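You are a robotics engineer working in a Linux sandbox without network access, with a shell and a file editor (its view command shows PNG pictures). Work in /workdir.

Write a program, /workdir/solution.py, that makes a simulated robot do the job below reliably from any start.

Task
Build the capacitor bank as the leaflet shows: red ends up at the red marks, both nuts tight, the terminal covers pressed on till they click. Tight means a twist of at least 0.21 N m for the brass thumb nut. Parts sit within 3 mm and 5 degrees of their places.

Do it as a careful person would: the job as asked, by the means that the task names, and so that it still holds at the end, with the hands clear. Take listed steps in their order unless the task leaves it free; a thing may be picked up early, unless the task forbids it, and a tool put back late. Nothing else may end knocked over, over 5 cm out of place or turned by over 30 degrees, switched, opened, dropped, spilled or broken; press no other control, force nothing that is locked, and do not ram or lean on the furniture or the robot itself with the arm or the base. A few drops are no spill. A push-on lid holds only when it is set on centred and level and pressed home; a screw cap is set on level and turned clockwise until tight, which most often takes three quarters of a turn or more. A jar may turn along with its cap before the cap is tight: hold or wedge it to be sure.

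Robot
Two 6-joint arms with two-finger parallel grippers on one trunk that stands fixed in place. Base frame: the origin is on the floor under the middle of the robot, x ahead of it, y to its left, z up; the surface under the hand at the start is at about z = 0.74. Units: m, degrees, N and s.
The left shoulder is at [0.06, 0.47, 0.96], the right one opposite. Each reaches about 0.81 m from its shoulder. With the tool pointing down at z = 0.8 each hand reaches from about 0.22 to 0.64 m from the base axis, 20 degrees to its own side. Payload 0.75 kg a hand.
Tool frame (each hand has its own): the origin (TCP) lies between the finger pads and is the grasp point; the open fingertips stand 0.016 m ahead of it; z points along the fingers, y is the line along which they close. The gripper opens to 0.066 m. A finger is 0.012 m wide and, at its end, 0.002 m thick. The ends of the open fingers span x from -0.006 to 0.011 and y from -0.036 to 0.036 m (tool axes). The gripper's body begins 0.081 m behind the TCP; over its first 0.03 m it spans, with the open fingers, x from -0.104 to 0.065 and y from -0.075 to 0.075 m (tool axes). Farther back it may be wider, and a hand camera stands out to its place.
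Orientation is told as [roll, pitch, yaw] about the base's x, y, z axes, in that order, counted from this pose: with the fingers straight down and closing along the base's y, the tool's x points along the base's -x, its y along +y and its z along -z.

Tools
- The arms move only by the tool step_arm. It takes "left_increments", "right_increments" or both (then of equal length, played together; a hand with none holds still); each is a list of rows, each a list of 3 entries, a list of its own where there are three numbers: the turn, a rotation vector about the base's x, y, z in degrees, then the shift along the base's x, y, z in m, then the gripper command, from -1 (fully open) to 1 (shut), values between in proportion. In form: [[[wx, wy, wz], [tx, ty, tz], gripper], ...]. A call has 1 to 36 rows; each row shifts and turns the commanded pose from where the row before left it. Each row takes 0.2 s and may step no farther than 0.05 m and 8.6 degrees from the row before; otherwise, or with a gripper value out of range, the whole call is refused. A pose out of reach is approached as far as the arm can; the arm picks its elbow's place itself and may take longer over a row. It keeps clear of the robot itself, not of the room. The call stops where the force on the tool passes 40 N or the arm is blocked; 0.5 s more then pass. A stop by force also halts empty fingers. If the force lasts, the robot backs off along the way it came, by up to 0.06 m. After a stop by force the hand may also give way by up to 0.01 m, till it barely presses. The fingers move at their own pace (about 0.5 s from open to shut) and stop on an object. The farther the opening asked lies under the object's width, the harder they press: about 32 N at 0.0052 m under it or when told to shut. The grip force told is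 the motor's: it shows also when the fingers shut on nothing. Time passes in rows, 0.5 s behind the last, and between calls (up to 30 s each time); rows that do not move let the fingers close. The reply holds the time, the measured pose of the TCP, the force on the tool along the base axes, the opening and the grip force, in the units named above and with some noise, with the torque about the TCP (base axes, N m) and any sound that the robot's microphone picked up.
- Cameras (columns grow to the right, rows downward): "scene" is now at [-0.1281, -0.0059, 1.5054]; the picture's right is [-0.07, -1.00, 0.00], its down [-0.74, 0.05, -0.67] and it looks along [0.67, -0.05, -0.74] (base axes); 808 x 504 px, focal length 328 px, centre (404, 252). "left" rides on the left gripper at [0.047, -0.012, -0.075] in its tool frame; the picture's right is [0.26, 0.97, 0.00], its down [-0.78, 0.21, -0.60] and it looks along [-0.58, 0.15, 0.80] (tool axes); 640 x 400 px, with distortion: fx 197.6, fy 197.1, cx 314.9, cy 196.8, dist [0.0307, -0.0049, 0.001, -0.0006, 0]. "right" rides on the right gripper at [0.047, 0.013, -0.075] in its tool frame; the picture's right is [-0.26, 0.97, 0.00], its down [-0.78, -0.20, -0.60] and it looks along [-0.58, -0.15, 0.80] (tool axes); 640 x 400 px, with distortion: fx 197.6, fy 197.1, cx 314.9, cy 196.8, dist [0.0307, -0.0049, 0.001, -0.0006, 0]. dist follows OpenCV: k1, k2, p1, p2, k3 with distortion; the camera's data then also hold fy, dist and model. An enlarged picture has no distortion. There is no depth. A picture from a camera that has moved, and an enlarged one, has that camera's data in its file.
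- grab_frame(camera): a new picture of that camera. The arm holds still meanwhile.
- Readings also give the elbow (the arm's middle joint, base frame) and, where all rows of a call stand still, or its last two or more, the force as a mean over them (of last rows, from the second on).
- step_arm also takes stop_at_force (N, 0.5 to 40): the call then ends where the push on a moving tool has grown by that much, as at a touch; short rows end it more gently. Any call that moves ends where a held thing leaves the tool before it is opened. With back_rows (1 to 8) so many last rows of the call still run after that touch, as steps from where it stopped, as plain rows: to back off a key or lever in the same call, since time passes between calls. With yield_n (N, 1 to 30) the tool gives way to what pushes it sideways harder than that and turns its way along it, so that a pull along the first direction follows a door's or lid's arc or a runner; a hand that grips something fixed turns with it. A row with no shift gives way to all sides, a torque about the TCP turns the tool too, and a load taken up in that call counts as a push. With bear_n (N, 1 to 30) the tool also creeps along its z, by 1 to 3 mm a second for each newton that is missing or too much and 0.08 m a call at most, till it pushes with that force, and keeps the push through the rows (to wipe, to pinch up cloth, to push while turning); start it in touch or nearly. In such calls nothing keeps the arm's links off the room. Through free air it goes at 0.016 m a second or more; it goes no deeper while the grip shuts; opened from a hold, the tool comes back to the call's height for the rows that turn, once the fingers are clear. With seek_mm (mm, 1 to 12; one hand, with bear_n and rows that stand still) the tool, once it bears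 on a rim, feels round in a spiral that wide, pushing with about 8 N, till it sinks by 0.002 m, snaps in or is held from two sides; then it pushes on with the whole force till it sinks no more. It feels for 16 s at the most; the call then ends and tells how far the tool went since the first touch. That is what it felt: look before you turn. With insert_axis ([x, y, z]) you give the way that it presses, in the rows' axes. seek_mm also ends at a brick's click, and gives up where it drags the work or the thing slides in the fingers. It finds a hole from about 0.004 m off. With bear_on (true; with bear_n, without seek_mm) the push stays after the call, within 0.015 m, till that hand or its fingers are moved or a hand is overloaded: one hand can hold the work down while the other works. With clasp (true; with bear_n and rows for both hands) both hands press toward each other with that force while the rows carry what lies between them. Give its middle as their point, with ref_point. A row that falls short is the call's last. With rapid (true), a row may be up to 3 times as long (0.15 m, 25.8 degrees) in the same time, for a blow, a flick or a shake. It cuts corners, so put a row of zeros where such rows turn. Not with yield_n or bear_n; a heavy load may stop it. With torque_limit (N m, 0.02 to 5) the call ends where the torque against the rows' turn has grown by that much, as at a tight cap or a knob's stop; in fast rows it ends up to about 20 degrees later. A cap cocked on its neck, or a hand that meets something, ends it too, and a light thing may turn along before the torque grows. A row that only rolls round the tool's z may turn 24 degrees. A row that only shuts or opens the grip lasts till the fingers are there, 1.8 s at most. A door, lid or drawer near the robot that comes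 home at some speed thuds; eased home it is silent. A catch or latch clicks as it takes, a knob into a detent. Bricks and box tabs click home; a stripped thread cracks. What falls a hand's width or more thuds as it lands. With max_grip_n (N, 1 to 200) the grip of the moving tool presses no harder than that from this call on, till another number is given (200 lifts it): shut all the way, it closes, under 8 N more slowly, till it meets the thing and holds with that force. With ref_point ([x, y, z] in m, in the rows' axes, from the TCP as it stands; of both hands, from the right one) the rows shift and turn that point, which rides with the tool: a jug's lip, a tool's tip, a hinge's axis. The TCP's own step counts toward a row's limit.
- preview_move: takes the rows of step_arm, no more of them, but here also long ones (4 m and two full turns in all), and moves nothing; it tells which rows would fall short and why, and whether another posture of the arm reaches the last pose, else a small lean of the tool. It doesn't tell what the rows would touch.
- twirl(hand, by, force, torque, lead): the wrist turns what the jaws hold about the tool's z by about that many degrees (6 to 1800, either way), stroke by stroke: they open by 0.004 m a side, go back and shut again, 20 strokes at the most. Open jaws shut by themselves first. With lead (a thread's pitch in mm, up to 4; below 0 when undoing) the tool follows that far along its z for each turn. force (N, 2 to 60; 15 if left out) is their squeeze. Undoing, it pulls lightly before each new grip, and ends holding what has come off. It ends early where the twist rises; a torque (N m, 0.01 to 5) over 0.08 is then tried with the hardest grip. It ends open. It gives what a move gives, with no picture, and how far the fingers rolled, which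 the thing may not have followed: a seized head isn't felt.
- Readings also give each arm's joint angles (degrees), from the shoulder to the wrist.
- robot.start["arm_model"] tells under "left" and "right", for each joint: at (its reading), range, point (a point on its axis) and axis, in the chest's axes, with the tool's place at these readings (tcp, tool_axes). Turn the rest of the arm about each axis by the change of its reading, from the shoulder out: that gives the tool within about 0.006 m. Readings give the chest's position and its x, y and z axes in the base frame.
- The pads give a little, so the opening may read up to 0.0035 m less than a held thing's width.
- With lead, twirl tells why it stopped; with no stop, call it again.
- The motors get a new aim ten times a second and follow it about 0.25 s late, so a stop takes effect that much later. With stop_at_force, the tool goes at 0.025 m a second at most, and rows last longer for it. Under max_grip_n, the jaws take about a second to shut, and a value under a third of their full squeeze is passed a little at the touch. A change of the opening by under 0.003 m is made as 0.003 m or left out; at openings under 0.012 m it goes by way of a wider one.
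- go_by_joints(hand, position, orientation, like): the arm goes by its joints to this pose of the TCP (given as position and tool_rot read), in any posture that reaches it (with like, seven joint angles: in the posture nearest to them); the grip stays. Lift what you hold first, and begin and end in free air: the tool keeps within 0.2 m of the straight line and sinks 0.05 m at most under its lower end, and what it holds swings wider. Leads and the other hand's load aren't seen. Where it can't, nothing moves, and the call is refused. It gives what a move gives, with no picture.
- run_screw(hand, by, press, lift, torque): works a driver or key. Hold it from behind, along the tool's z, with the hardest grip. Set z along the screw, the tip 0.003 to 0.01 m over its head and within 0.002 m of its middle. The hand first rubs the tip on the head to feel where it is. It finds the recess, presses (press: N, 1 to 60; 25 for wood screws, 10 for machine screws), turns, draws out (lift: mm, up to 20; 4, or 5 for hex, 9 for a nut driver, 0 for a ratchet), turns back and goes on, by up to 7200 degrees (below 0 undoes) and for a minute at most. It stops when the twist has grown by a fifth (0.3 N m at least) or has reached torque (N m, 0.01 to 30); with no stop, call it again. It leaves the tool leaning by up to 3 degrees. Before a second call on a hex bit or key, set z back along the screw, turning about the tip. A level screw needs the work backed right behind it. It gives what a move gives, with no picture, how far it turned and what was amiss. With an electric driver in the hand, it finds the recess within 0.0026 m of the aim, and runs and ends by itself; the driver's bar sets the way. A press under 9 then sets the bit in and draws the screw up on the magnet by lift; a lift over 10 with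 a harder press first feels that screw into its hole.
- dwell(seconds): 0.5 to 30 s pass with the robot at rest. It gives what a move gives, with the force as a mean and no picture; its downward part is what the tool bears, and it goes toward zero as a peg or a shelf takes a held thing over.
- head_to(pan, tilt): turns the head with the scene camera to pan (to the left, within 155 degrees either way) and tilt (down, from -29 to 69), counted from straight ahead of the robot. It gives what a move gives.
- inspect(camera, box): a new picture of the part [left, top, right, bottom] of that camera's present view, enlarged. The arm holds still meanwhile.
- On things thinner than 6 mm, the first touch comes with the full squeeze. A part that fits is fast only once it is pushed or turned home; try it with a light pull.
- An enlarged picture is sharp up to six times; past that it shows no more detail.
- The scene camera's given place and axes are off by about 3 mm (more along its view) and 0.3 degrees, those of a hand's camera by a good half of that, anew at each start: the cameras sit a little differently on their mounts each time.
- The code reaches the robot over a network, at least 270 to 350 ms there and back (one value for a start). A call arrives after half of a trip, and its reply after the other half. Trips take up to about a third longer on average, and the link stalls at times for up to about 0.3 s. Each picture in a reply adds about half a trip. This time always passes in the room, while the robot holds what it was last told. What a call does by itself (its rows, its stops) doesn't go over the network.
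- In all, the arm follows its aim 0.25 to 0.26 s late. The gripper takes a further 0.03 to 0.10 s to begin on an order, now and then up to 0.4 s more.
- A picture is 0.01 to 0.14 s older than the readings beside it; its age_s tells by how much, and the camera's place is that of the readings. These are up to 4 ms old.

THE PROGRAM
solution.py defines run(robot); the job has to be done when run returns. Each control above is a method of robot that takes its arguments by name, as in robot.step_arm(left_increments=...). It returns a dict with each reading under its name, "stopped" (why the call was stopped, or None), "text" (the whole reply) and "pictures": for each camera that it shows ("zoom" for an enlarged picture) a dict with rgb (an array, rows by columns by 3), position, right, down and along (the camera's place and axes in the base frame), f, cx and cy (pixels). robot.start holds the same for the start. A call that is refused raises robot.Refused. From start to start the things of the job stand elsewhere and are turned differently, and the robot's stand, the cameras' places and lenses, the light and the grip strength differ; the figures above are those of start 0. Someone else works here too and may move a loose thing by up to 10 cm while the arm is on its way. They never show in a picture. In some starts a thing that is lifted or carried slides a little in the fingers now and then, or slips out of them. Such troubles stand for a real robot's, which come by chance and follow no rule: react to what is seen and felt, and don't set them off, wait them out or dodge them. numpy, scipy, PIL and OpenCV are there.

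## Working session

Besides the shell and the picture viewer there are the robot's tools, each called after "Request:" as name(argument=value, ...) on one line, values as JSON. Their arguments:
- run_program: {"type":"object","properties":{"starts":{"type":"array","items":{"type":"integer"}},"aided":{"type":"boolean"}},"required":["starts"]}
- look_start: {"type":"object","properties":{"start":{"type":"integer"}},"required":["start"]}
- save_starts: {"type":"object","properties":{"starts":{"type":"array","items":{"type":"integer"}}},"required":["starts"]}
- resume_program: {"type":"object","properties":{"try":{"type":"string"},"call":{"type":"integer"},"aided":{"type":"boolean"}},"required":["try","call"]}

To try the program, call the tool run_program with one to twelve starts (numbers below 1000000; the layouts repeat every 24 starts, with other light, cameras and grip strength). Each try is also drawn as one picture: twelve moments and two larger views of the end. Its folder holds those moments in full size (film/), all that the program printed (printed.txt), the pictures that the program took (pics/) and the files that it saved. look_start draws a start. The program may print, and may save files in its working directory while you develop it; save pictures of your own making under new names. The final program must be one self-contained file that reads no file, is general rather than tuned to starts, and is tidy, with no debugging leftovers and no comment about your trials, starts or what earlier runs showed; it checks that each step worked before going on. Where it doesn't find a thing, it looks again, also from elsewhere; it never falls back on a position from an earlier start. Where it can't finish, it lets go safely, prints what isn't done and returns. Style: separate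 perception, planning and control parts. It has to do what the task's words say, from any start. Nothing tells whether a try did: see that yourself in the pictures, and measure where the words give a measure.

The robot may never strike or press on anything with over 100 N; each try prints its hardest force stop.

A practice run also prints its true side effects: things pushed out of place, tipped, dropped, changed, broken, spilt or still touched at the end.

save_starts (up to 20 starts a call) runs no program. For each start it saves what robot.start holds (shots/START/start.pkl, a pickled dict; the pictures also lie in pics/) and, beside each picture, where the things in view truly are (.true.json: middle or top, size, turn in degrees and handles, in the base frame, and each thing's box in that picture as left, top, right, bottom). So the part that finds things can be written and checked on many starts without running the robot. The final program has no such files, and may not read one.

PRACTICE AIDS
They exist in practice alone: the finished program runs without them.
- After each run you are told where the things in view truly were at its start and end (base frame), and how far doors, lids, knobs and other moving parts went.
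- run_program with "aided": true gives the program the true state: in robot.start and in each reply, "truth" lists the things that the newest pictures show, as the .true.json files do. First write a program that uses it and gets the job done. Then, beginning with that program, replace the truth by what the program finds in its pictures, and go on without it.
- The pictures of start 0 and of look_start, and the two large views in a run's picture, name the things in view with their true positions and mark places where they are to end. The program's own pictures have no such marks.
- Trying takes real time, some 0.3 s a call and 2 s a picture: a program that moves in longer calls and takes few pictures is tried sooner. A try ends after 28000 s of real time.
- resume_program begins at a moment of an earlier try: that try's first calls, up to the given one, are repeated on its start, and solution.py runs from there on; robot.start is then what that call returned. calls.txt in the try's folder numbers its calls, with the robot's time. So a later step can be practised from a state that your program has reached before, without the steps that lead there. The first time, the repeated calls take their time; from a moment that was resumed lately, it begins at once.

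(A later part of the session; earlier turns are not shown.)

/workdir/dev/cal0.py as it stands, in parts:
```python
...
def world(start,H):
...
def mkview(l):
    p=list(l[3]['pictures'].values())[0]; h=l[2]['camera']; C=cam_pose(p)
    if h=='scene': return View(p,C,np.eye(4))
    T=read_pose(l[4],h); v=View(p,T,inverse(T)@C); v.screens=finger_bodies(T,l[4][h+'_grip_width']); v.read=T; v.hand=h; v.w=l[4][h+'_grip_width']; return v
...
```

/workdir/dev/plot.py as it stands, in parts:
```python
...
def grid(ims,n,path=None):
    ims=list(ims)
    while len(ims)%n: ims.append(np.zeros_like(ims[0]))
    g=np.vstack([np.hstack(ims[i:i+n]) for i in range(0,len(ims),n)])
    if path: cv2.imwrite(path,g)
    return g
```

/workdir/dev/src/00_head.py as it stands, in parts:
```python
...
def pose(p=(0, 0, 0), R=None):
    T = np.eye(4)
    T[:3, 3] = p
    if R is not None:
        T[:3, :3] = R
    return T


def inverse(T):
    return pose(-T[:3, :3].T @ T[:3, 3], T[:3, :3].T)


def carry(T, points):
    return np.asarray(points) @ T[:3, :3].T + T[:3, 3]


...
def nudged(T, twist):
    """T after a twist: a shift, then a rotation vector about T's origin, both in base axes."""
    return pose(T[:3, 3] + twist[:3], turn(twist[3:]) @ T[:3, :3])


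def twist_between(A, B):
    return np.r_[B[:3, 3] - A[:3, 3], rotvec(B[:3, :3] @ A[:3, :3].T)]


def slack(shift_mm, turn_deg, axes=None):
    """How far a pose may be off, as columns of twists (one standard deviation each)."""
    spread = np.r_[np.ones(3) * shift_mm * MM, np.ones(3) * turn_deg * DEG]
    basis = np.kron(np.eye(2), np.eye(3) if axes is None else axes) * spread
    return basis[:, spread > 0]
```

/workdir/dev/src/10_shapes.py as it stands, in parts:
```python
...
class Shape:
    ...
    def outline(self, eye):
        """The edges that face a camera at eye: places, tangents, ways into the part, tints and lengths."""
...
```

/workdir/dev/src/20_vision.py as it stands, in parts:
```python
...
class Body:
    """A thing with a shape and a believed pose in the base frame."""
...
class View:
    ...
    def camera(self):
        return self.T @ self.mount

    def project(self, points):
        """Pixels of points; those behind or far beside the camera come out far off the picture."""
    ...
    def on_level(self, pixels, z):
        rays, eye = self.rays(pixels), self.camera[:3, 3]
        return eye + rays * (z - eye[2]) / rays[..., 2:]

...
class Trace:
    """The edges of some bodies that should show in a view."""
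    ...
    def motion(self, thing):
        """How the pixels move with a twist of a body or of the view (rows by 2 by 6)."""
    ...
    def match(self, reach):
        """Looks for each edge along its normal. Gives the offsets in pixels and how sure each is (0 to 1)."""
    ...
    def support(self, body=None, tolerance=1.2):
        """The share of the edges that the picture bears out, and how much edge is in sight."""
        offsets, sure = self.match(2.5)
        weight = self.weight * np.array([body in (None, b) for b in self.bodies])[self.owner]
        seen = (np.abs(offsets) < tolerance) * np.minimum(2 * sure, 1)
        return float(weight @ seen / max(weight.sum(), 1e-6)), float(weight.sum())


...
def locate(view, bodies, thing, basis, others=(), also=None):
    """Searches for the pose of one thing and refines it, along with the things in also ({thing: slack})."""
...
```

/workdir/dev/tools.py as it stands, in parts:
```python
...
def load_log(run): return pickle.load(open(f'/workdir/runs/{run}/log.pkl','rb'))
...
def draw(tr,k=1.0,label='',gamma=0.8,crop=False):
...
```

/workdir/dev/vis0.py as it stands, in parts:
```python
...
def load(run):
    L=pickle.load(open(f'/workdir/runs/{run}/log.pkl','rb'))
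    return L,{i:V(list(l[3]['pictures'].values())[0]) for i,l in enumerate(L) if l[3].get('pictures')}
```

```bash
cd /workdir; cat dev/kin.py dev/simple.py dev/tools.py dev/cal0.py dev/plot.py dev/exp3.py
```

```text
import numpy as np
from scipy.spatial.transform import Rotation as Rot
R0=np.diag([-1.,1,-1])
def rx(a): c,s=np.cos(a),np.sin(a); return np.array([[1,0,0],[0,c,-s],[0,s,c]])
def ry(a): c,s=np.cos(a),np.sin(a); return np.array([[c,0,s],[0,1,0],[-s,0,c]])
def rz(a): c,s=np.cos(a),np.sin(a); return np.array([[c,-s,0],[s,c,0],[0,0,1]])
def rot(r,h): return Rot.from_euler('xyz',r[h+'_tool_rot'],degrees=True).as_matrix()@R0
def E(*a): return Rot.from_euler('xyz',a,degrees=True).as_matrix()@R0
TOOL=np.array([[0,0,1.],[0,1,0],[-1,0,0]])  # columns: tool axes in the link frame
class Kin:
    def __init__(s,h):
        s.sg=-1 if h=='left' else 1
        s.S=np.array([0.06,-0.47*s.sg,0.96]); s.a=0.0596; s.b=0.3; s.f=0.3; s.w=0.1998
    def fk(s,q,full=False):
        g=s.sg
        R1=rz(g*q[0]); R2=R1@ry(q[1]); el=s.S+R2@[s.a,0,s.b]
        R3=R2@ry(q[2]-np.pi/2); W=el+R3@[s.f,0,0]
        R4=R3@rx(g*q[3]); R5=R4@ry(q[4]); R6=R5@rx(g*q[5])
        p=W+R6@[s.w,0,0]; R=R6@TOOL
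        if not full: return p,R
        ax=np.array([[0,0,g],R1[:,1],R1[:,1],g*R3[:,0],R4[:,1],g*R5[:,0]]); pt=np.array([s.S,s.S,el,W,W,W])
        J=np.vstack([np.cross(ax,p-pt).T,ax.T])
        return p,R,J,el,W
    def ik(s,p,R,q):
        q=np.array(q,float)
        for i in range(50):
            p0,Rr,J,_,_=s.fk(q,True)
            e=np.r_[p-p0,Rot.from_matrix(R@Rr.T).as_rotvec()]
            if np.abs(e).max()<1e-7: break
            d=np.linalg.solve(J.T@J+1e-6*np.eye(6),J.T@e); q+=d*min(1,0.3/np.abs(d).max())
        return q
def qread(r,h): return np.radians(np.array(r[h+'_joint angles'])[[0,1,3,4,5,6]])
import pickle, time
class Bot:
    def __init__(s,robot):
        s.robot=robot; s.r=robot.start; s.log=[]; s.H=('left','right')
        s.cmd={h:[np.array(s.r[h+'_position']),rot(s.r,h)] for h in s.H}; s.g={h:-1 for h in s.H}
        s.K={h:Kin(h) for h in s.H}
    def call(s,n,tag='',**k):
        r=getattr(s.robot,n)(**k)
        if 't' in r: s.r=r
        s.log.append((n,tag,k,r,s.r,{h:list(s.cmd[h]) for h in s.H}))
        if r.get('stopped'): print(n,tag,'STOP',r['stopped'])
        return r
    def go(s,h,p,R=None,g=None,step=0.03,tag='',show=True,**k):
        if R is None: R=s.cmd[h][1]
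        if g is not None: s.g[h]=g
        p=np.array(p,float); dp=p-s.cmd[h][0]; dr=Rot.from_matrix(R@s.cmd[h][1].T).as_rotvec(degrees=True)
        n=int(max(1,np.ceil(np.linalg.norm(dp)/step),np.ceil(np.linalg.norm(dr)/7)))
        s.cmd[h]=[p,R]
        for i in range(0,n,36):
            r=s.call('step_arm',tag,**{h+'_increments':[[list(dr/n),list(dp/n),s.g[h]]]*min(36,n-i)},**k)
        if show: print(len(s.log),h,tag,np.round(p,3),'err mm',np.round((np.array(r[h+'_position'])-p)*1e3,1),'deg',np.round(Rot.from_matrix(rot(r,h)@R.T).as_rotvec(degrees=True),1),r[h+'_force'],r[h+'_grip_width'])
        return r
    def grab(s,c,tag=''): return s.call('grab_frame',tag,camera=c)['pictures'][c]
    def zoom(s,c,box,tag=''): return s.call('inspect',tag,camera=c,box=[int(b) for b in box])['pictures']['zoom']
    def save(s): pickle.dump(s.log,open('log.pkl','wb'))
def proj(pic,P):
    d=np.array(P)-pic['position']; z=d@pic['along']
    return np.stack([pic['cx']+pic['f']*(d@pic['right'])/z,pic['cy']+pic['f']*(d@pic['down'])/z],-1)
import pickle, json, sys, glob, time
sys.path.insert(0,'/workdir/dev')
from plot import grid, panel
np.set_printoptions(precision=2,suppress=True,linewidth=200)
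def load_log(run): return pickle.load(open(f'/workdir/runs/{run}/log.pkl','rb'))
def cam_pose(p): return pose(p['position'],Rotation.from_matrix(np.array([p['right'],p['down'],p['along']]).T).as_matrix())
def read_pose(r,h): return pose(r[h+'_position'],Rotation.from_euler('xyz',r[h+'_tool_rot'],degrees=True).as_matrix()@np.diag([-1.,1,-1]))
def draw(tr,k=1.0,label='',gamma=0.8,crop=False):
    v=tr.view; im=(255*np.clip(v.rgb,0,1)[:,:,::-1]**gamma).astype(np.uint8); o=np.zeros(2)
    if crop and len(tr.pixels):
        lo=tr.pixels.min(0)-15; hi=tr.pixels.max(0)+15; c=(lo+hi)/2; hw=max((hi-lo)[0],(hi-lo)[1]*1.6)/2; k=320/hw; o=c-[hw,hw/1.6]
    sz=(640,400) if crop else (int(im.shape[1]*k),int(im.shape[0]*k))
    im=cv2.warpAffine(im,np.array([[k,0,-o[0]*k],[0,k,-o[1]*k]]),sz,flags=cv2.INTER_CUBIC)
    off,sure=tr.match(2.5)
    for p,n,a,s in zip(tr.pixels,tr.normal,off,sure):
        c=(0,255,0) if s>0.2 and abs(a)<1.2 else (255,0,255); q=(p-o)*k; t=n[::-1]*(1,-1)*1.5
        cv2.line(im,tuple(np.round((q-t)*8).astype(int)),tuple(np.round((q+t)*8).astype(int)),c,1,cv2.LINE_AA,3)
    cv2.putText(im,label,(5,im.shape[0]-8),0,0.55,(0,255,255),1,cv2.LINE_AA)
    return im
def truth(start):
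    T={}
    for c in ['scene','left','right']:
        for x in json.load(open(f'/workdir/shots/{start}/pics/000_{c}.true.json'))['things']: T[(x['name'],tuple(x['centre']))]=x
    return list(T.values())
for f in ['src/00_head','src/10_shapes','src/20_vision','parts0','tools']: exec(open(f'/workdir/dev/{f}.py').read())
S=shapes(D)
def world(start,H):
    B=[Body(S['holder'],pose(H[:3],turn(Z*H[3]*DEG)),'holder')]
    for x in truth(start):
        c=np.array(x['centre']); n=x['name']; yaw=turn(Z*(x['yaw']+90)*DEG)
        if n=='link bar': B.append(Body(S['link'],pose([c[0],c[1],0.7565],yaw),'link'))
        if n=='cell spacer': B.append(Body(S['spacer'],pose(c,yaw),'spacer'))
        if n=='clamp bar': B.append(Body(S['bar'],pose(c,yaw),'bar'))
        if n in('red terminal','white terminal'): B.append(Body(S[n],pose([c[0],c[1],0.74]),n))
        if n=='red terminal cover': B.append(Body(S['red cover'],pose([c[0],c[1],0.74]),'red cover'))
        if n=='capacitor cell' and x['tilt']==180: B.append(Body(S['cell'],pose(c,turn(X*np.pi)),'cell'))
    return B
def mkview(l):
    p=list(l[3]['pictures'].values())[0]; h=l[2]['camera']; C=cam_pose(p)
    if h=='scene': return View(p,C,np.eye(4))
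    T=read_pose(l[4],h); v=View(p,T,inverse(T)@C); v.screens=finger_bodies(T,l[4][h+'_grip_width']); v.read=T; v.hand=h; v.w=l[4][h+'_grip_width']; return v
if __name__=='__main__':
    L=load_log('005_start0'); B=world(0,[0.474,-0.131,0.751,0]); ims=[]
    for i in (15,19,22,25,28,35,38,57,60,63,66,75):
        v=mkview(L[i]); t=time.time(); tr,sp=locate(v,B,v,slack(5,3))
        d=twist_between(v.read,v.T); R=v.read[:3,:3]
        print(i,'%.2fs'%(time.time()-t),d[:3]*1e3,R.T@d[3:]/DEG,np.round(tr.support(),2),np.sqrt(np.diag(sp))*np.repeat([1e3,57],3))
        ims.append(draw(tr,label=str(i)))
    grid(ims,3,'/workdir/dev/a.png')
import numpy as np, cv2
COL=[(200,0,0),(0,0,220),(0,150,0),(200,0,200),(0,150,200),(80,80,80)]
def panel(series,title='',w=420,h=260,line=True):
    im=np.full((h,w,3),255,np.uint8)
    X=np.concatenate([np.ravel(s[0]) for s in series]); Y=np.concatenate([np.ravel(s[1]) for s in series])
    x0,x1,y0,y1=X.min(),X.max()+1e-9,Y.min(),Y.max()+1e-9
    f=lambda x,y:(int(45+(x-x0)/(x1-x0)*(w-55)),int(h-20-(y-y0)/(y1-y0)*(h-42)))
    for t in np.linspace(0,1,5):
        y=y0+t*(y1-y0); cv2.line(im,f(x0,y),f(x1,y),(225,225,225)); cv2.putText(im,'%.3g'%y,(0,f(x0,y)[1]+4),0,0.35,(0,0,0))
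        x=x0+t*(x1-x0); cv2.putText(im,'%.3g'%x,(f(x,y0)[0]-20,h-4),0,0.35,(0,0,0))
    if y0<0<y1: cv2.line(im,f(x0,0),f(x1,0),(120,120,120))
    for i,(x,y) in enumerate(series):
        P=[f(a,b) for a,b in zip(x,y)]
        for p in P: cv2.circle(im,p,2,COL[i%6],-1)
        if line: cv2.polylines(im,[np.array(P)],False,COL[i%6])
    cv2.putText(im,title,(50,14),0,0.45,(0,0,0))
    return im
def grid(ims,n,path=None):
    ims=list(ims)
    while len(ims)%n: ims.append(np.zeros_like(ims[0]))
    g=np.vstack([np.hstack(ims[i:i+n]) for i in range(0,len(ims),n)])
    if path: cv2.imwrite(path,g)
    return g
def run(robot):
    b=Bot(robot); rng=np.random.default_rng(1)
    b.go('left',[0.28,0.42,1.0],E(0,0,0)); b.go('right',[0.28,-0.45,1.0],E(0,0,0))
    sc=b.grab('scene','scene')
    for P,hw in [((0.5,-0.13,0.76),100),((0.45,0.15,0.76),100),((0.45,-0.35,0.76),100)]:
        u,v=proj(sc,P); hw*=sc['f']/328; b.zoom('scene',[u-hw,v-hw*.625,u+hw,v+hw*.625],'scene')
    def ok(h,p,R):
        k=b.K[h]; q=k.ik(np.array(p),R,qread(b.r,h)); d=np.degrees(q)
        return np.linalg.norm(k.fk(q)[0]-p)<1e-4 and d[4]>20 and d[1]<66 and d[2]>25 and abs(d[5])<165
    for h in ('right','left'):
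        n=0
        while n<36:
            if h=='right': p=[rng.uniform(0.38,0.55),rng.uniform(-0.3,0.0),rng.uniform(0.9,0.96)]; R=rz(np.radians(rng.uniform(-30,120))); lean=Rot.from_rotvec([rng.uniform(-5,30),rng.uniform(-25,5),0],degrees=True).as_matrix()
            else: p=[rng.uniform(0.36,0.55),rng.uniform(-0.02,0.15),rng.uniform(0.9,0.96)]; R=rz(np.radians(rng.uniform(-120,10))); lean=Rot.from_rotvec([rng.uniform(-30,5),rng.uniform(-25,5),0],degrees=True).as_matrix()
            R=lean@R@R0
            if not ok(h,p,R): continue
            if n==0: b.go(h,[p[0],p[1],1.0],R,show=False)
            b.go(h,p,R,show=False); b.grab(h,'rand'); n+=1
        p,R=([0.46,-0.15,0.90],E(0,0,70)) if h=='right' else ([0.44,0.06,0.92],E(-5,-5,-70))
        b.go(h,p,R); k=b.K[h]; q0=k.ik(np.array(p),R,qread(b.r,h))
        for j in (0,3,4,5):
            for a in np.array([1,2,3,2,1,0,-1,-2,-3,-2,-1,0])*(0.5 if j==0 else 2 if j==5 else 1):
                b.go(h,*k.fk(q0+np.radians(a)*np.eye(6)[j]),show=False); b.grab(h,f'j{j}')
        b.go(h,[p[0],p[1],0.98],R)
        if h=='right': b.go(h,[0.58,-0.2,0.92],E(0,-20,0))
        else: b.go(h,[0.5,0.1,0.95],E(0,-20,-30))
        for g in (-1,-0.7,-0.4,-0.1,0.2,0.5,0.8,1):
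            b.go(h,b.cmd[h][0],g=g); b.call('dwell',seconds=0.5); b.grab(h,'finger'); b.zoom(h,[220,90,420,215],'finger')
        b.go(h,[0.28,0.42 if h=='left' else -0.45,1.0],E(0,0,0),g=-1)
    b.save()
```

View /workdir/start0/pics/000_scene.png

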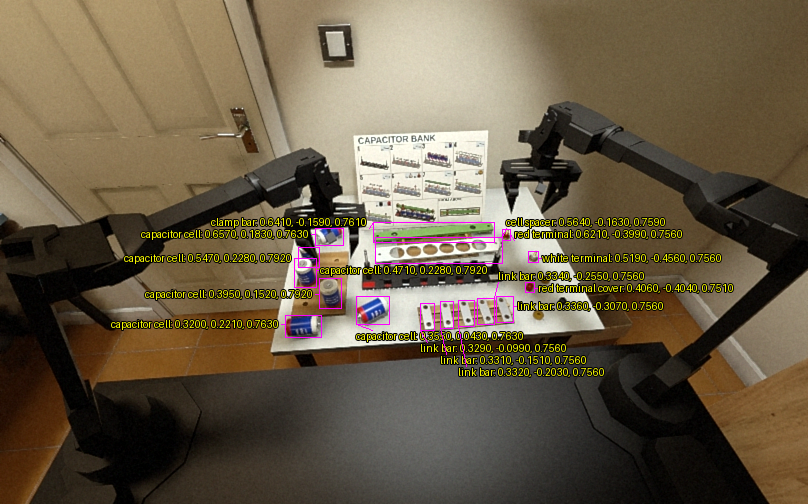

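```bash
cd /workdir; ls runs/005_start0 runs/005_start0/pics | head -100; python3 -c "
import json
d=json.load(open('shots/0/pics/000_scene.true.json'))
print(d.keys())
for x in d['things']: print(x)
"
```

```text
runs/005_start0:
calls.txt
film
film.png
log.pkl
pics
printed.txt
solution.py

runs/005_start0/pics:
000_left.json
000_left.png
000_right.json
000_right.png
000_scene.json
000_scene.png
004_scene.json
004_scene.png
005_zoom.json
005_zoom.png
006_zoom.json
006_zoom.png
007_zoom.json
007_zoom.png
008_zoom.json
008_zoom.png
009_zoom.json
009_zoom.png
010_zoom.json
010_zoom.png
011_zoom.json
011_zoom.png
012_zoom.json
012_zoom.png
013_zoom.json
013_zoom.png
014_zoom.json
014_zoom.png
016_zoom.json
016_zoom.png
018_right.json
018_right.png
019_zoom.json
019_zoom.png
020_zoom.json
020_zoom.png
023_right.json
023_right.png
024_zoom.json
024_zoom.png
026_right.json
026_right.png
027_zoom.json
027_zoom.png
030_right.json
030_right.png
031_zoom.json
031_zoom.png
033_right.json
033_right.png
034_zoom.json
034_zoom.png
035_zoom.json
035_zoom.png
038_right.json
038_right.png
039_zoom.json
039_zoom.png
041_right.json
041_right.png
042_zoom.json
042_zoom.png
045_right.json
045_right.png
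046_zoom.json
046_zoom.png
048_right.json
048_right.png
050_right.json
050_right.png
052_zoom.json
052_zoom.png
054_right.json
054_right.png
055_zoom.json
055_zoom.png
058_right.json
058_right.png
059_zoom.json
059_zoom.png
060_zoom.json
060_zoom.png
062_right.json
062_right.png
063_zoom.json
063_zoom.png
064_zoom.json
064_zoom.png
067_right.json
067_right.png
dict_keys(['time_s', 'things'])
{'name': 'capacitor cell', 'centre': [0.32, 0.221, 0.763], 'size': [0.046, 0.046, 0.089], 'yaw': 1.0, 'tilt': 90, 'foot_top_z': [0.74, 0.786], 'box': [285, 315, 321, 337]}
{'name': 'capacitor cell', 'centre': [0.471, 0.228, 0.792], 'size': [0.046, 0.046, 0.089], 'yaw': 74.0, 'tilt': 180, 'foot_top_z': [0.747, 0.836], 'box': [294, 258, 316, 287]}
{'name': 'capacitor cell', 'centre': [0.355, 0.043, 0.763], 'size': [0.046, 0.046, 0.089], 'yaw': -65.0, 'tilt': 90, 'foot_top_z': [0.74, 0.786], 'box': [356, 296, 389, 324]}
{'name': 'capacitor cell', 'centre': [0.395, 0.152, 0.792], 'size': [0.046, 0.046, 0.089], 'yaw': 102.0, 'tilt': 180, 'foot_top_z': [0.747, 0.836], 'box': [319, 278, 341, 308]}
{'name': 'capacitor cell', 'centre': [0.657, 0.183, 0.763], 'size': [0.046, 0.046, 0.089], 'yaw': -54.0, 'tilt': 90, 'foot_top_z': [0.74, 0.786], 'box': [315, 228, 343, 245]}
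{'name': 'capacitor cell', 'centre': [0.547, 0.228, 0.792], 'size': [0.046, 0.046, 0.089], 'yaw': 130.0, 'tilt': 180, 'foot_top_z': [0.747, 0.836], 'box': [298, 247, 319, 267]}
{'name': 'link bar', 'centre': [0.329, -0.099, 0.756], 'size': [0.078, 0.024, 0.005], 'yaw': 3.0, 'tilt': 0, 'foot_top_z': [0.754, 0.759], 'box': [420, 303, 434, 330]}
{'name': 'link bar', 'centre': [0.331, -0.151, 0.756], 'size': [0.078, 0.024, 0.005], 'yaw': 0.0, 'tilt': 0, 'foot_top_z': [0.754, 0.759], 'box': [440, 301, 453, 328]}
{'name': 'link bar', 'centre': [0.332, -0.203, 0.756], 'size': [0.078, 0.024, 0.005], 'yaw': 2.0, 'tilt': 0, 'foot_top_z': [0.754, 0.759], 'box': [458, 300, 474, 326]}
{'name': 'link bar', 'centre': [0.334, -0.255, 0.756], 'size': [0.078, 0.024, 0.005], 'yaw': 4.0, 'tilt': 0, 'foot_top_z': [0.754, 0.759], 'box': [477, 298, 494, 324]}
{'name': 'link bar', 'centre': [0.336, -0.307, 0.756], 'size': [0.078, 0.024, 0.005], 'yaw': 1.0, 'tilt': 0, 'foot_top_z': [0.754, 0.759], 'box': [496, 296, 513, 322]}
{'name': 'cell spacer', 'centre': [0.564, -0.163, 0.759], 'size': [0.396, 0.058, 0.006], 'yaw': -87.0, 'tilt': 0, 'foot_top_z': [0.756, 0.762], 'box': [375, 237, 502, 263]}
{'name': 'clamp bar', 'centre': [0.641, -0.159, 0.761], 'size': [0.396, 0.034, 0.01], 'yaw': -87.0, 'tilt': 0, 'foot_top_z': [0.756, 0.766], 'box': [373, 222, 494, 242]}
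{'name': 'red terminal', 'centre': [0.621, -0.399, 0.756], 'size': [0.028, 0.028, 0.033], 'yaw': -8.0, 'tilt': 0, 'foot_top_z': [0.74, 0.773], 'box': [502, 229, 510, 240]}
{'name': 'white terminal', 'centre': [0.519, -0.456, 0.756], 'size': [0.028, 0.028, 0.033], 'yaw': -137.0, 'tilt': 0, 'foot_top_z': [0.74, 0.773], 'box': [528, 251, 538, 262]}
{'name': 'red terminal cover', 'centre': [0.406, -0.404, 0.751], 'size': [0.02, 0.02, 0.022], 'yaw': -105.0, 'tilt': 0, 'foot_top_z': [0.74, 0.762], 'box': [525, 282, 534, 292]}
```

```bash
cd /workdir/dev; cat > ls5.py <<'E'
exec(open('/workdir/dev/cal0.py').read().split("if __name__")[0])
L=load_log('005_start0')
ims=[]
for i,l in enumerate(L):
    if l[3].get('pictures'):
        p=list(l[3]['pictures'].values())[0]
        im=cv2.resize(p['rgb'][:,:,::-1],(320,200),interpolation=cv2.INTER_AREA)
        cv2.putText(im,f"{i} {l[2]['camera']} {l[1]} f{p['f']:.0f}",(3,192),0,0.45,(0,255,255),1)
        ims.append(im)
print(len(ims))
grid(ims,6,'a.png')
E
python3 ls5.py
```

```text
54
```

View /workdir/dev/a.png

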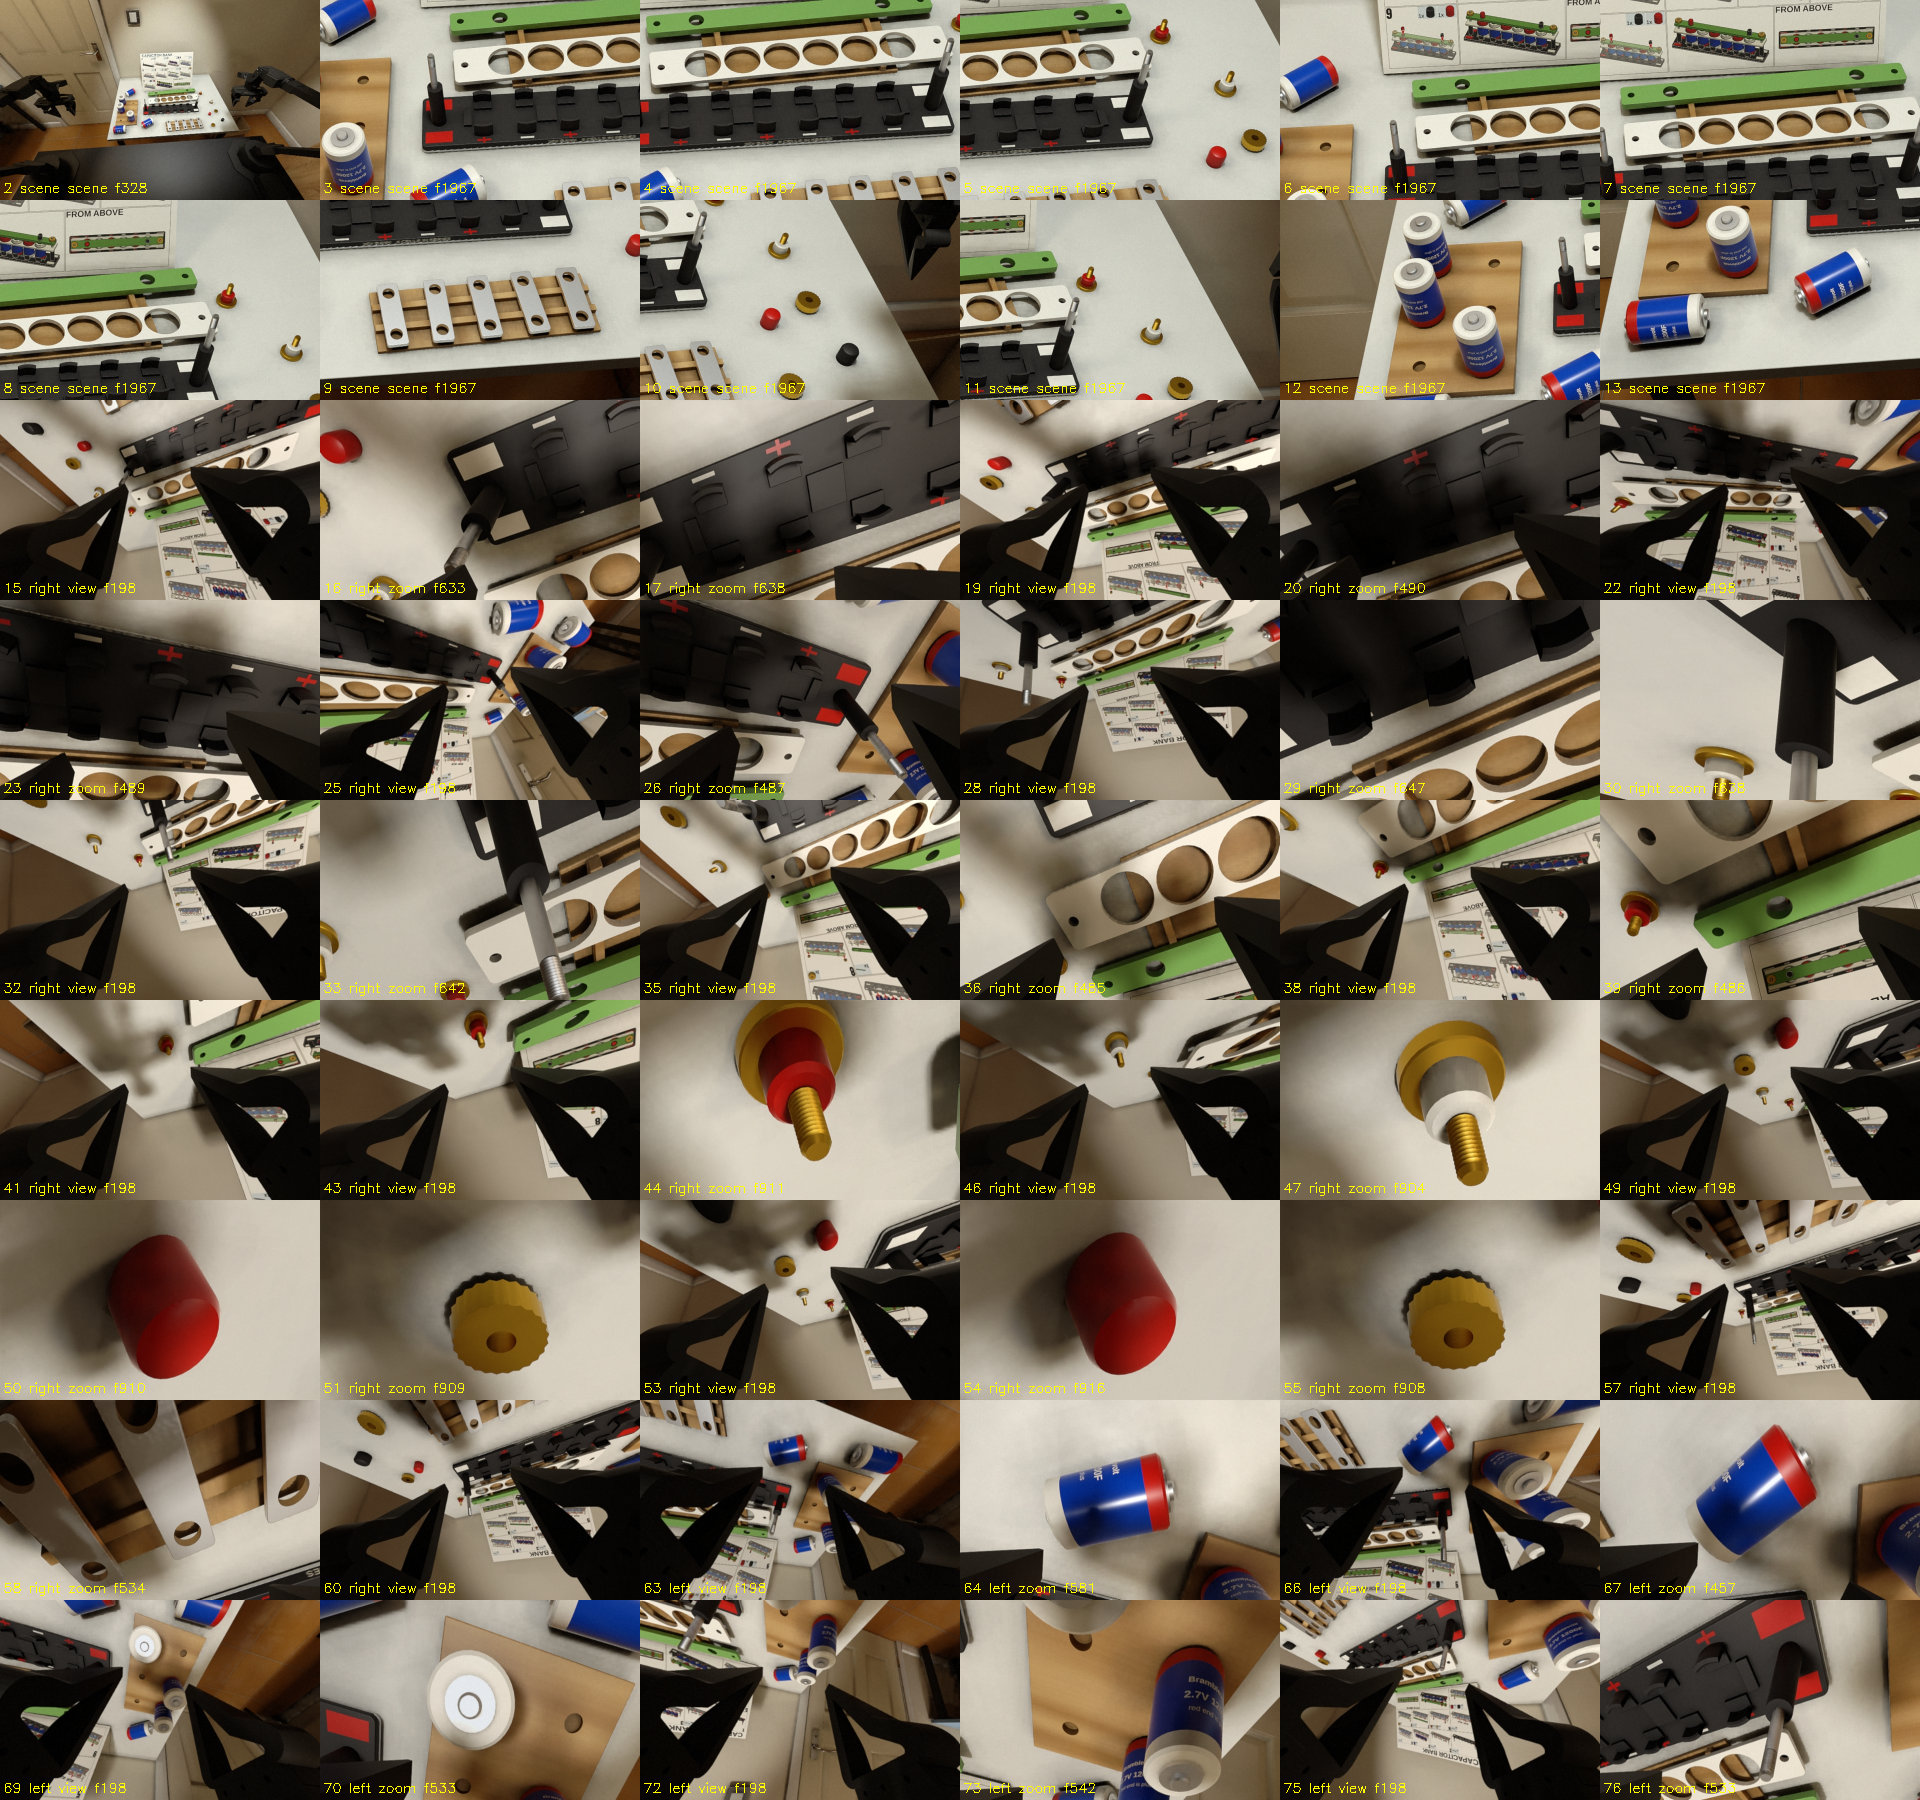

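```bash
cd /workdir/dev; cat > bundle.py <<'E'
# dev: joint fit of dims, body poses, view poses
import scipy.sparse as sp
class ITrace(Trace):
    def __init__(s,view,bodies,others=()):
        s.index=None; super().__init__(view,bodies,others)
    def keep(s,chosen):
        if s.index is None: s.index=np.arange(len(s.rows))
        s.index=s.index[chosen]; super().keep(chosen)
def bundle(groups,B,D,names,freeB,reaches=(8,5,3,3,2),prior_dim=2.0,viewslack=(5,3),mk=None,verbose=True):
    """groups: list of lists of views sharing T"""
    mk=mk or shapes
    D=dict(D); nd=len(names); off={}; n=nd+2
    for b,basis in freeB.items(): off[b]=n; n+=basis.shape[1]
    goff=[]
    for g in groups: goff.append(n); n+=6
    x=np.zeros(n); D0=dict(D); TB={b:b.T.copy() for b in freeB}; TG=[g[0].T.copy() for g in groups]
    C0={v:v.centre.copy() for g in groups for v in g}
    vb=slack(*viewslack)
    for it,reach in enumerate(reaches):
        S=mk(D); Sd=[mk({**D,k:D[k]+1e-3}) for k in names]
        for b in B: b.shape=S[b.kind]
        Js=[];os_=[];ws=[]; traces=[]
        for g,go in zip(groups,goff):
            for v in g:
                Bv=getattr(v,'B',B)
                tr=ITrace(v,Bv); traces.append(tr)
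                if len(tr.rows)<3: continue
                k=max(1,(v.focal[0]/300)**0.5) if it<len(reaches)-2 else 1
                o,sure=tr.match(reach*k); J=np.zeros((len(o),n))
                J[:,go:go+6]=np.einsum('ni,nij->nj',tr.normal,tr.motion(v))@vb
                for b,basis in freeB.items():
                    if b in Bv: J[:,off[b]:off[b]+basis.shape[1]]=np.einsum('ni,nij->nj',tr.normal,tr.motion(b))@basis
                if v.bend is not None: J[:,nd:nd+2]=tr.normal*0.5
                eye=v.camera[:3,3]; poses=np.array([b.T for b in Bv])[tr.owner]
                base=[b.shape.outline(carry(inverse(b.T),eye)) for b in Bv]
                for j,Sj in enumerate(Sd):
                    rows=[]
                    for b,r0 in zip(Bv,base):
                        same=Sj[b.kind].edges.shape==b.shape.edges.shape and np.array_equal(Sj[b.kind].edges,b.shape.edges)
                        r=r0 if same else Sj[b.kind].outline(carry(inverse(b.T),eye))
                        rows.append(r if len(r)==len(r0) else r0)
                    rows=np.vstack(rows)[tr.index]
                    P=np.einsum('nij,nj->ni',poses[:,:3,:3],rows[:,:3])+poses[:,:3,3]
                    d=((v.project(P)-tr.pixels)*tr.normal).sum(1)/1e-3*prior_dim
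                    J[:,j]=np.where(np.abs(d)<200,d,0)
                Js.append(sp.csr_matrix(J/k)); os_.append(o/k); ws.append(sure*tr.weight/0.45**2)
        J=sp.vstack(Js).tocsr(); o=np.concatenate(os_); w=np.concatenate(ws); step=np.zeros(n)
        for width in np.array([1,0.6,0.4,0.25,0.25])*reach:
            rb=w/(1+((o-J@step)/width)**2)**2
            H=(J.T@J.multiply(rb[:,None])).toarray()+np.eye(n); step=np.linalg.solve(H,J.T@(rb*o)-x)
        x+=step
        for j,k in enumerate(names): D[k]=D0[k]+x[j]*prior_dim
        for b,basis in freeB.items(): b.T=nudged(TB[b],basis@x[off[b]:off[b]+basis.shape[1]])
        for g,go,T in zip(groups,goff,TG):
            for v in g:
                v.T=nudged(T,vb@x[go:go+6])
                if v.bend is not None: v.centre=C0[v]+x[nd:nd+2]*0.5
        if verbose: print(it,'inl',np.round((w*(np.abs(o)<1)).sum()/w.sum(),3),'pix',x[nd:nd+2]*0.5,flush=True)
    S=mk(D)
    for b in B: b.shape=S[b.kind]
    sd=np.sqrt(np.diag(np.linalg.inv(H)))[:nd]*prior_dim
    print(' '.join(f'{k}={D[k]:.2f}({s:.2f})' for k,s in zip(names,sd)))
    return D
E
cat > cal1.py <<'E'
exec(open('/workdir/dev/cal0.py').read().split("if __name__")[0]); exec(open('/workdir/dev/bundle.py').read())
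L=load_log('005_start0'); B=world(0,[0.474,-0.131,0.751,0])
groups=[]; last=None
for i,l in enumerate(L):
    if l[0]=='step_arm': last=None
    if l[3].get('pictures'):
        v=mkview(l); v.i=i
        if last is None: last=[]; groups.append(last)
        last.append(v)
print([[v.i for v in g] for g in groups])
# scene first
g=groups[0]; 
for v in g: print(v.i,v.T[:3,3],v.focal,v.centre)
v=g[2]; tr,_=locate(v,[b for b in B if b.kind!='holder'],v,slack(5,0.5),B); print(twist_between(g[1].T,v.T)*1e3,tr.support())
for u in g: u.T=v.T.copy()
# small parts by clicking
v=g[8]
for kind,px in (('nut',(337,207)),('nut',(297,372)),('black cover',(415,308))):
    k=v.rgb.shape[1]/640; p=v.on_level(np.array(px)*k,0.748); b=Body(S[kind],pose([p[0],p[1],0.74]),kind); B.append(b)
    tr,_=locate(v,[b],b,slack(np.array([5,5,0]),0)); print(kind,b.p*1e3,tr.support())
pickle.dump([(b.kind,b.T) for b in B],open('B0.pkl','wb'))
grid([draw(Trace(v,B),k=800/v.rgb.shape[1],label=str(v.i))[:495] for v in g[1:]],3,'a.png')
E
python3 cal1.py
```

```text
[[2, 3, 4, 5, 6, 7, 8, 9, 10, 11, 12, 13], [15, 16, 17], [19, 20], [22, 23], [25, 26], [28, 29, 30], [32, 33], [35, 36], [38, 39], [41], [43, 44], [46, 47], [49, 50, 51], [53, 54, 55], [57, 58], [60], [63, 64], [66, 67], [69, 70], [72, 73], [75, 76]]
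2 [-0.13 -0.01  1.51] [327.9 327.9] [403.5 251.5]
3 [-0.13 -0.01  1.51] [1967.4 1967.4] [511.5 149.5]
4 [-0.13 -0.01  1.51] [1967.4 1967.4] [199.5 155.5]
5 [-0.13 -0.01  1.51] [1967.4 1967.4] [-106.5  185.5]
6 [-0.13 -0.01  1.51] [1967.4 1967.4] [517.5 317.5]
7 [-0.13 -0.01  1.51] [1967.4 1967.4] [235.5 335.5]
8 [-0.13 -0.01  1.51] [1967.4 1967.4] [-40.5 347.5]
9 [-0.13 -0.01  1.51] [1967.4 1967.4] [ 43.5 -96.5]
10 [-0.13 -0.01  1.51] [1967.4 1967.4] [-424.5   89.5]
11 [-0.13 -0.01  1.51] [1967.4 1967.4] [-292.5  305.5]
12 [-0.13 -0.01  1.51] [1967.4 1967.4] [943.5 107.5]
13 [-0.13 -0.01  1.51] [1967.4 1967.4] [ 775.5 -144.5]
[ 0.48 -0.59  2.38  2.82 -5.63  0.74] (0.8971965742482702, 1169.6307845028266)
nut [ 430.11 -459.47  740.  ] (0.879931148619817, 47.034720765445606)
nut [ 315.77 -397.26  740.  ] (0.7600775911552846, 45.656818258442115)
black cover [ 350.38 -475.79  740.  ] (0.7530235342746457, 31.58997703863174)
```

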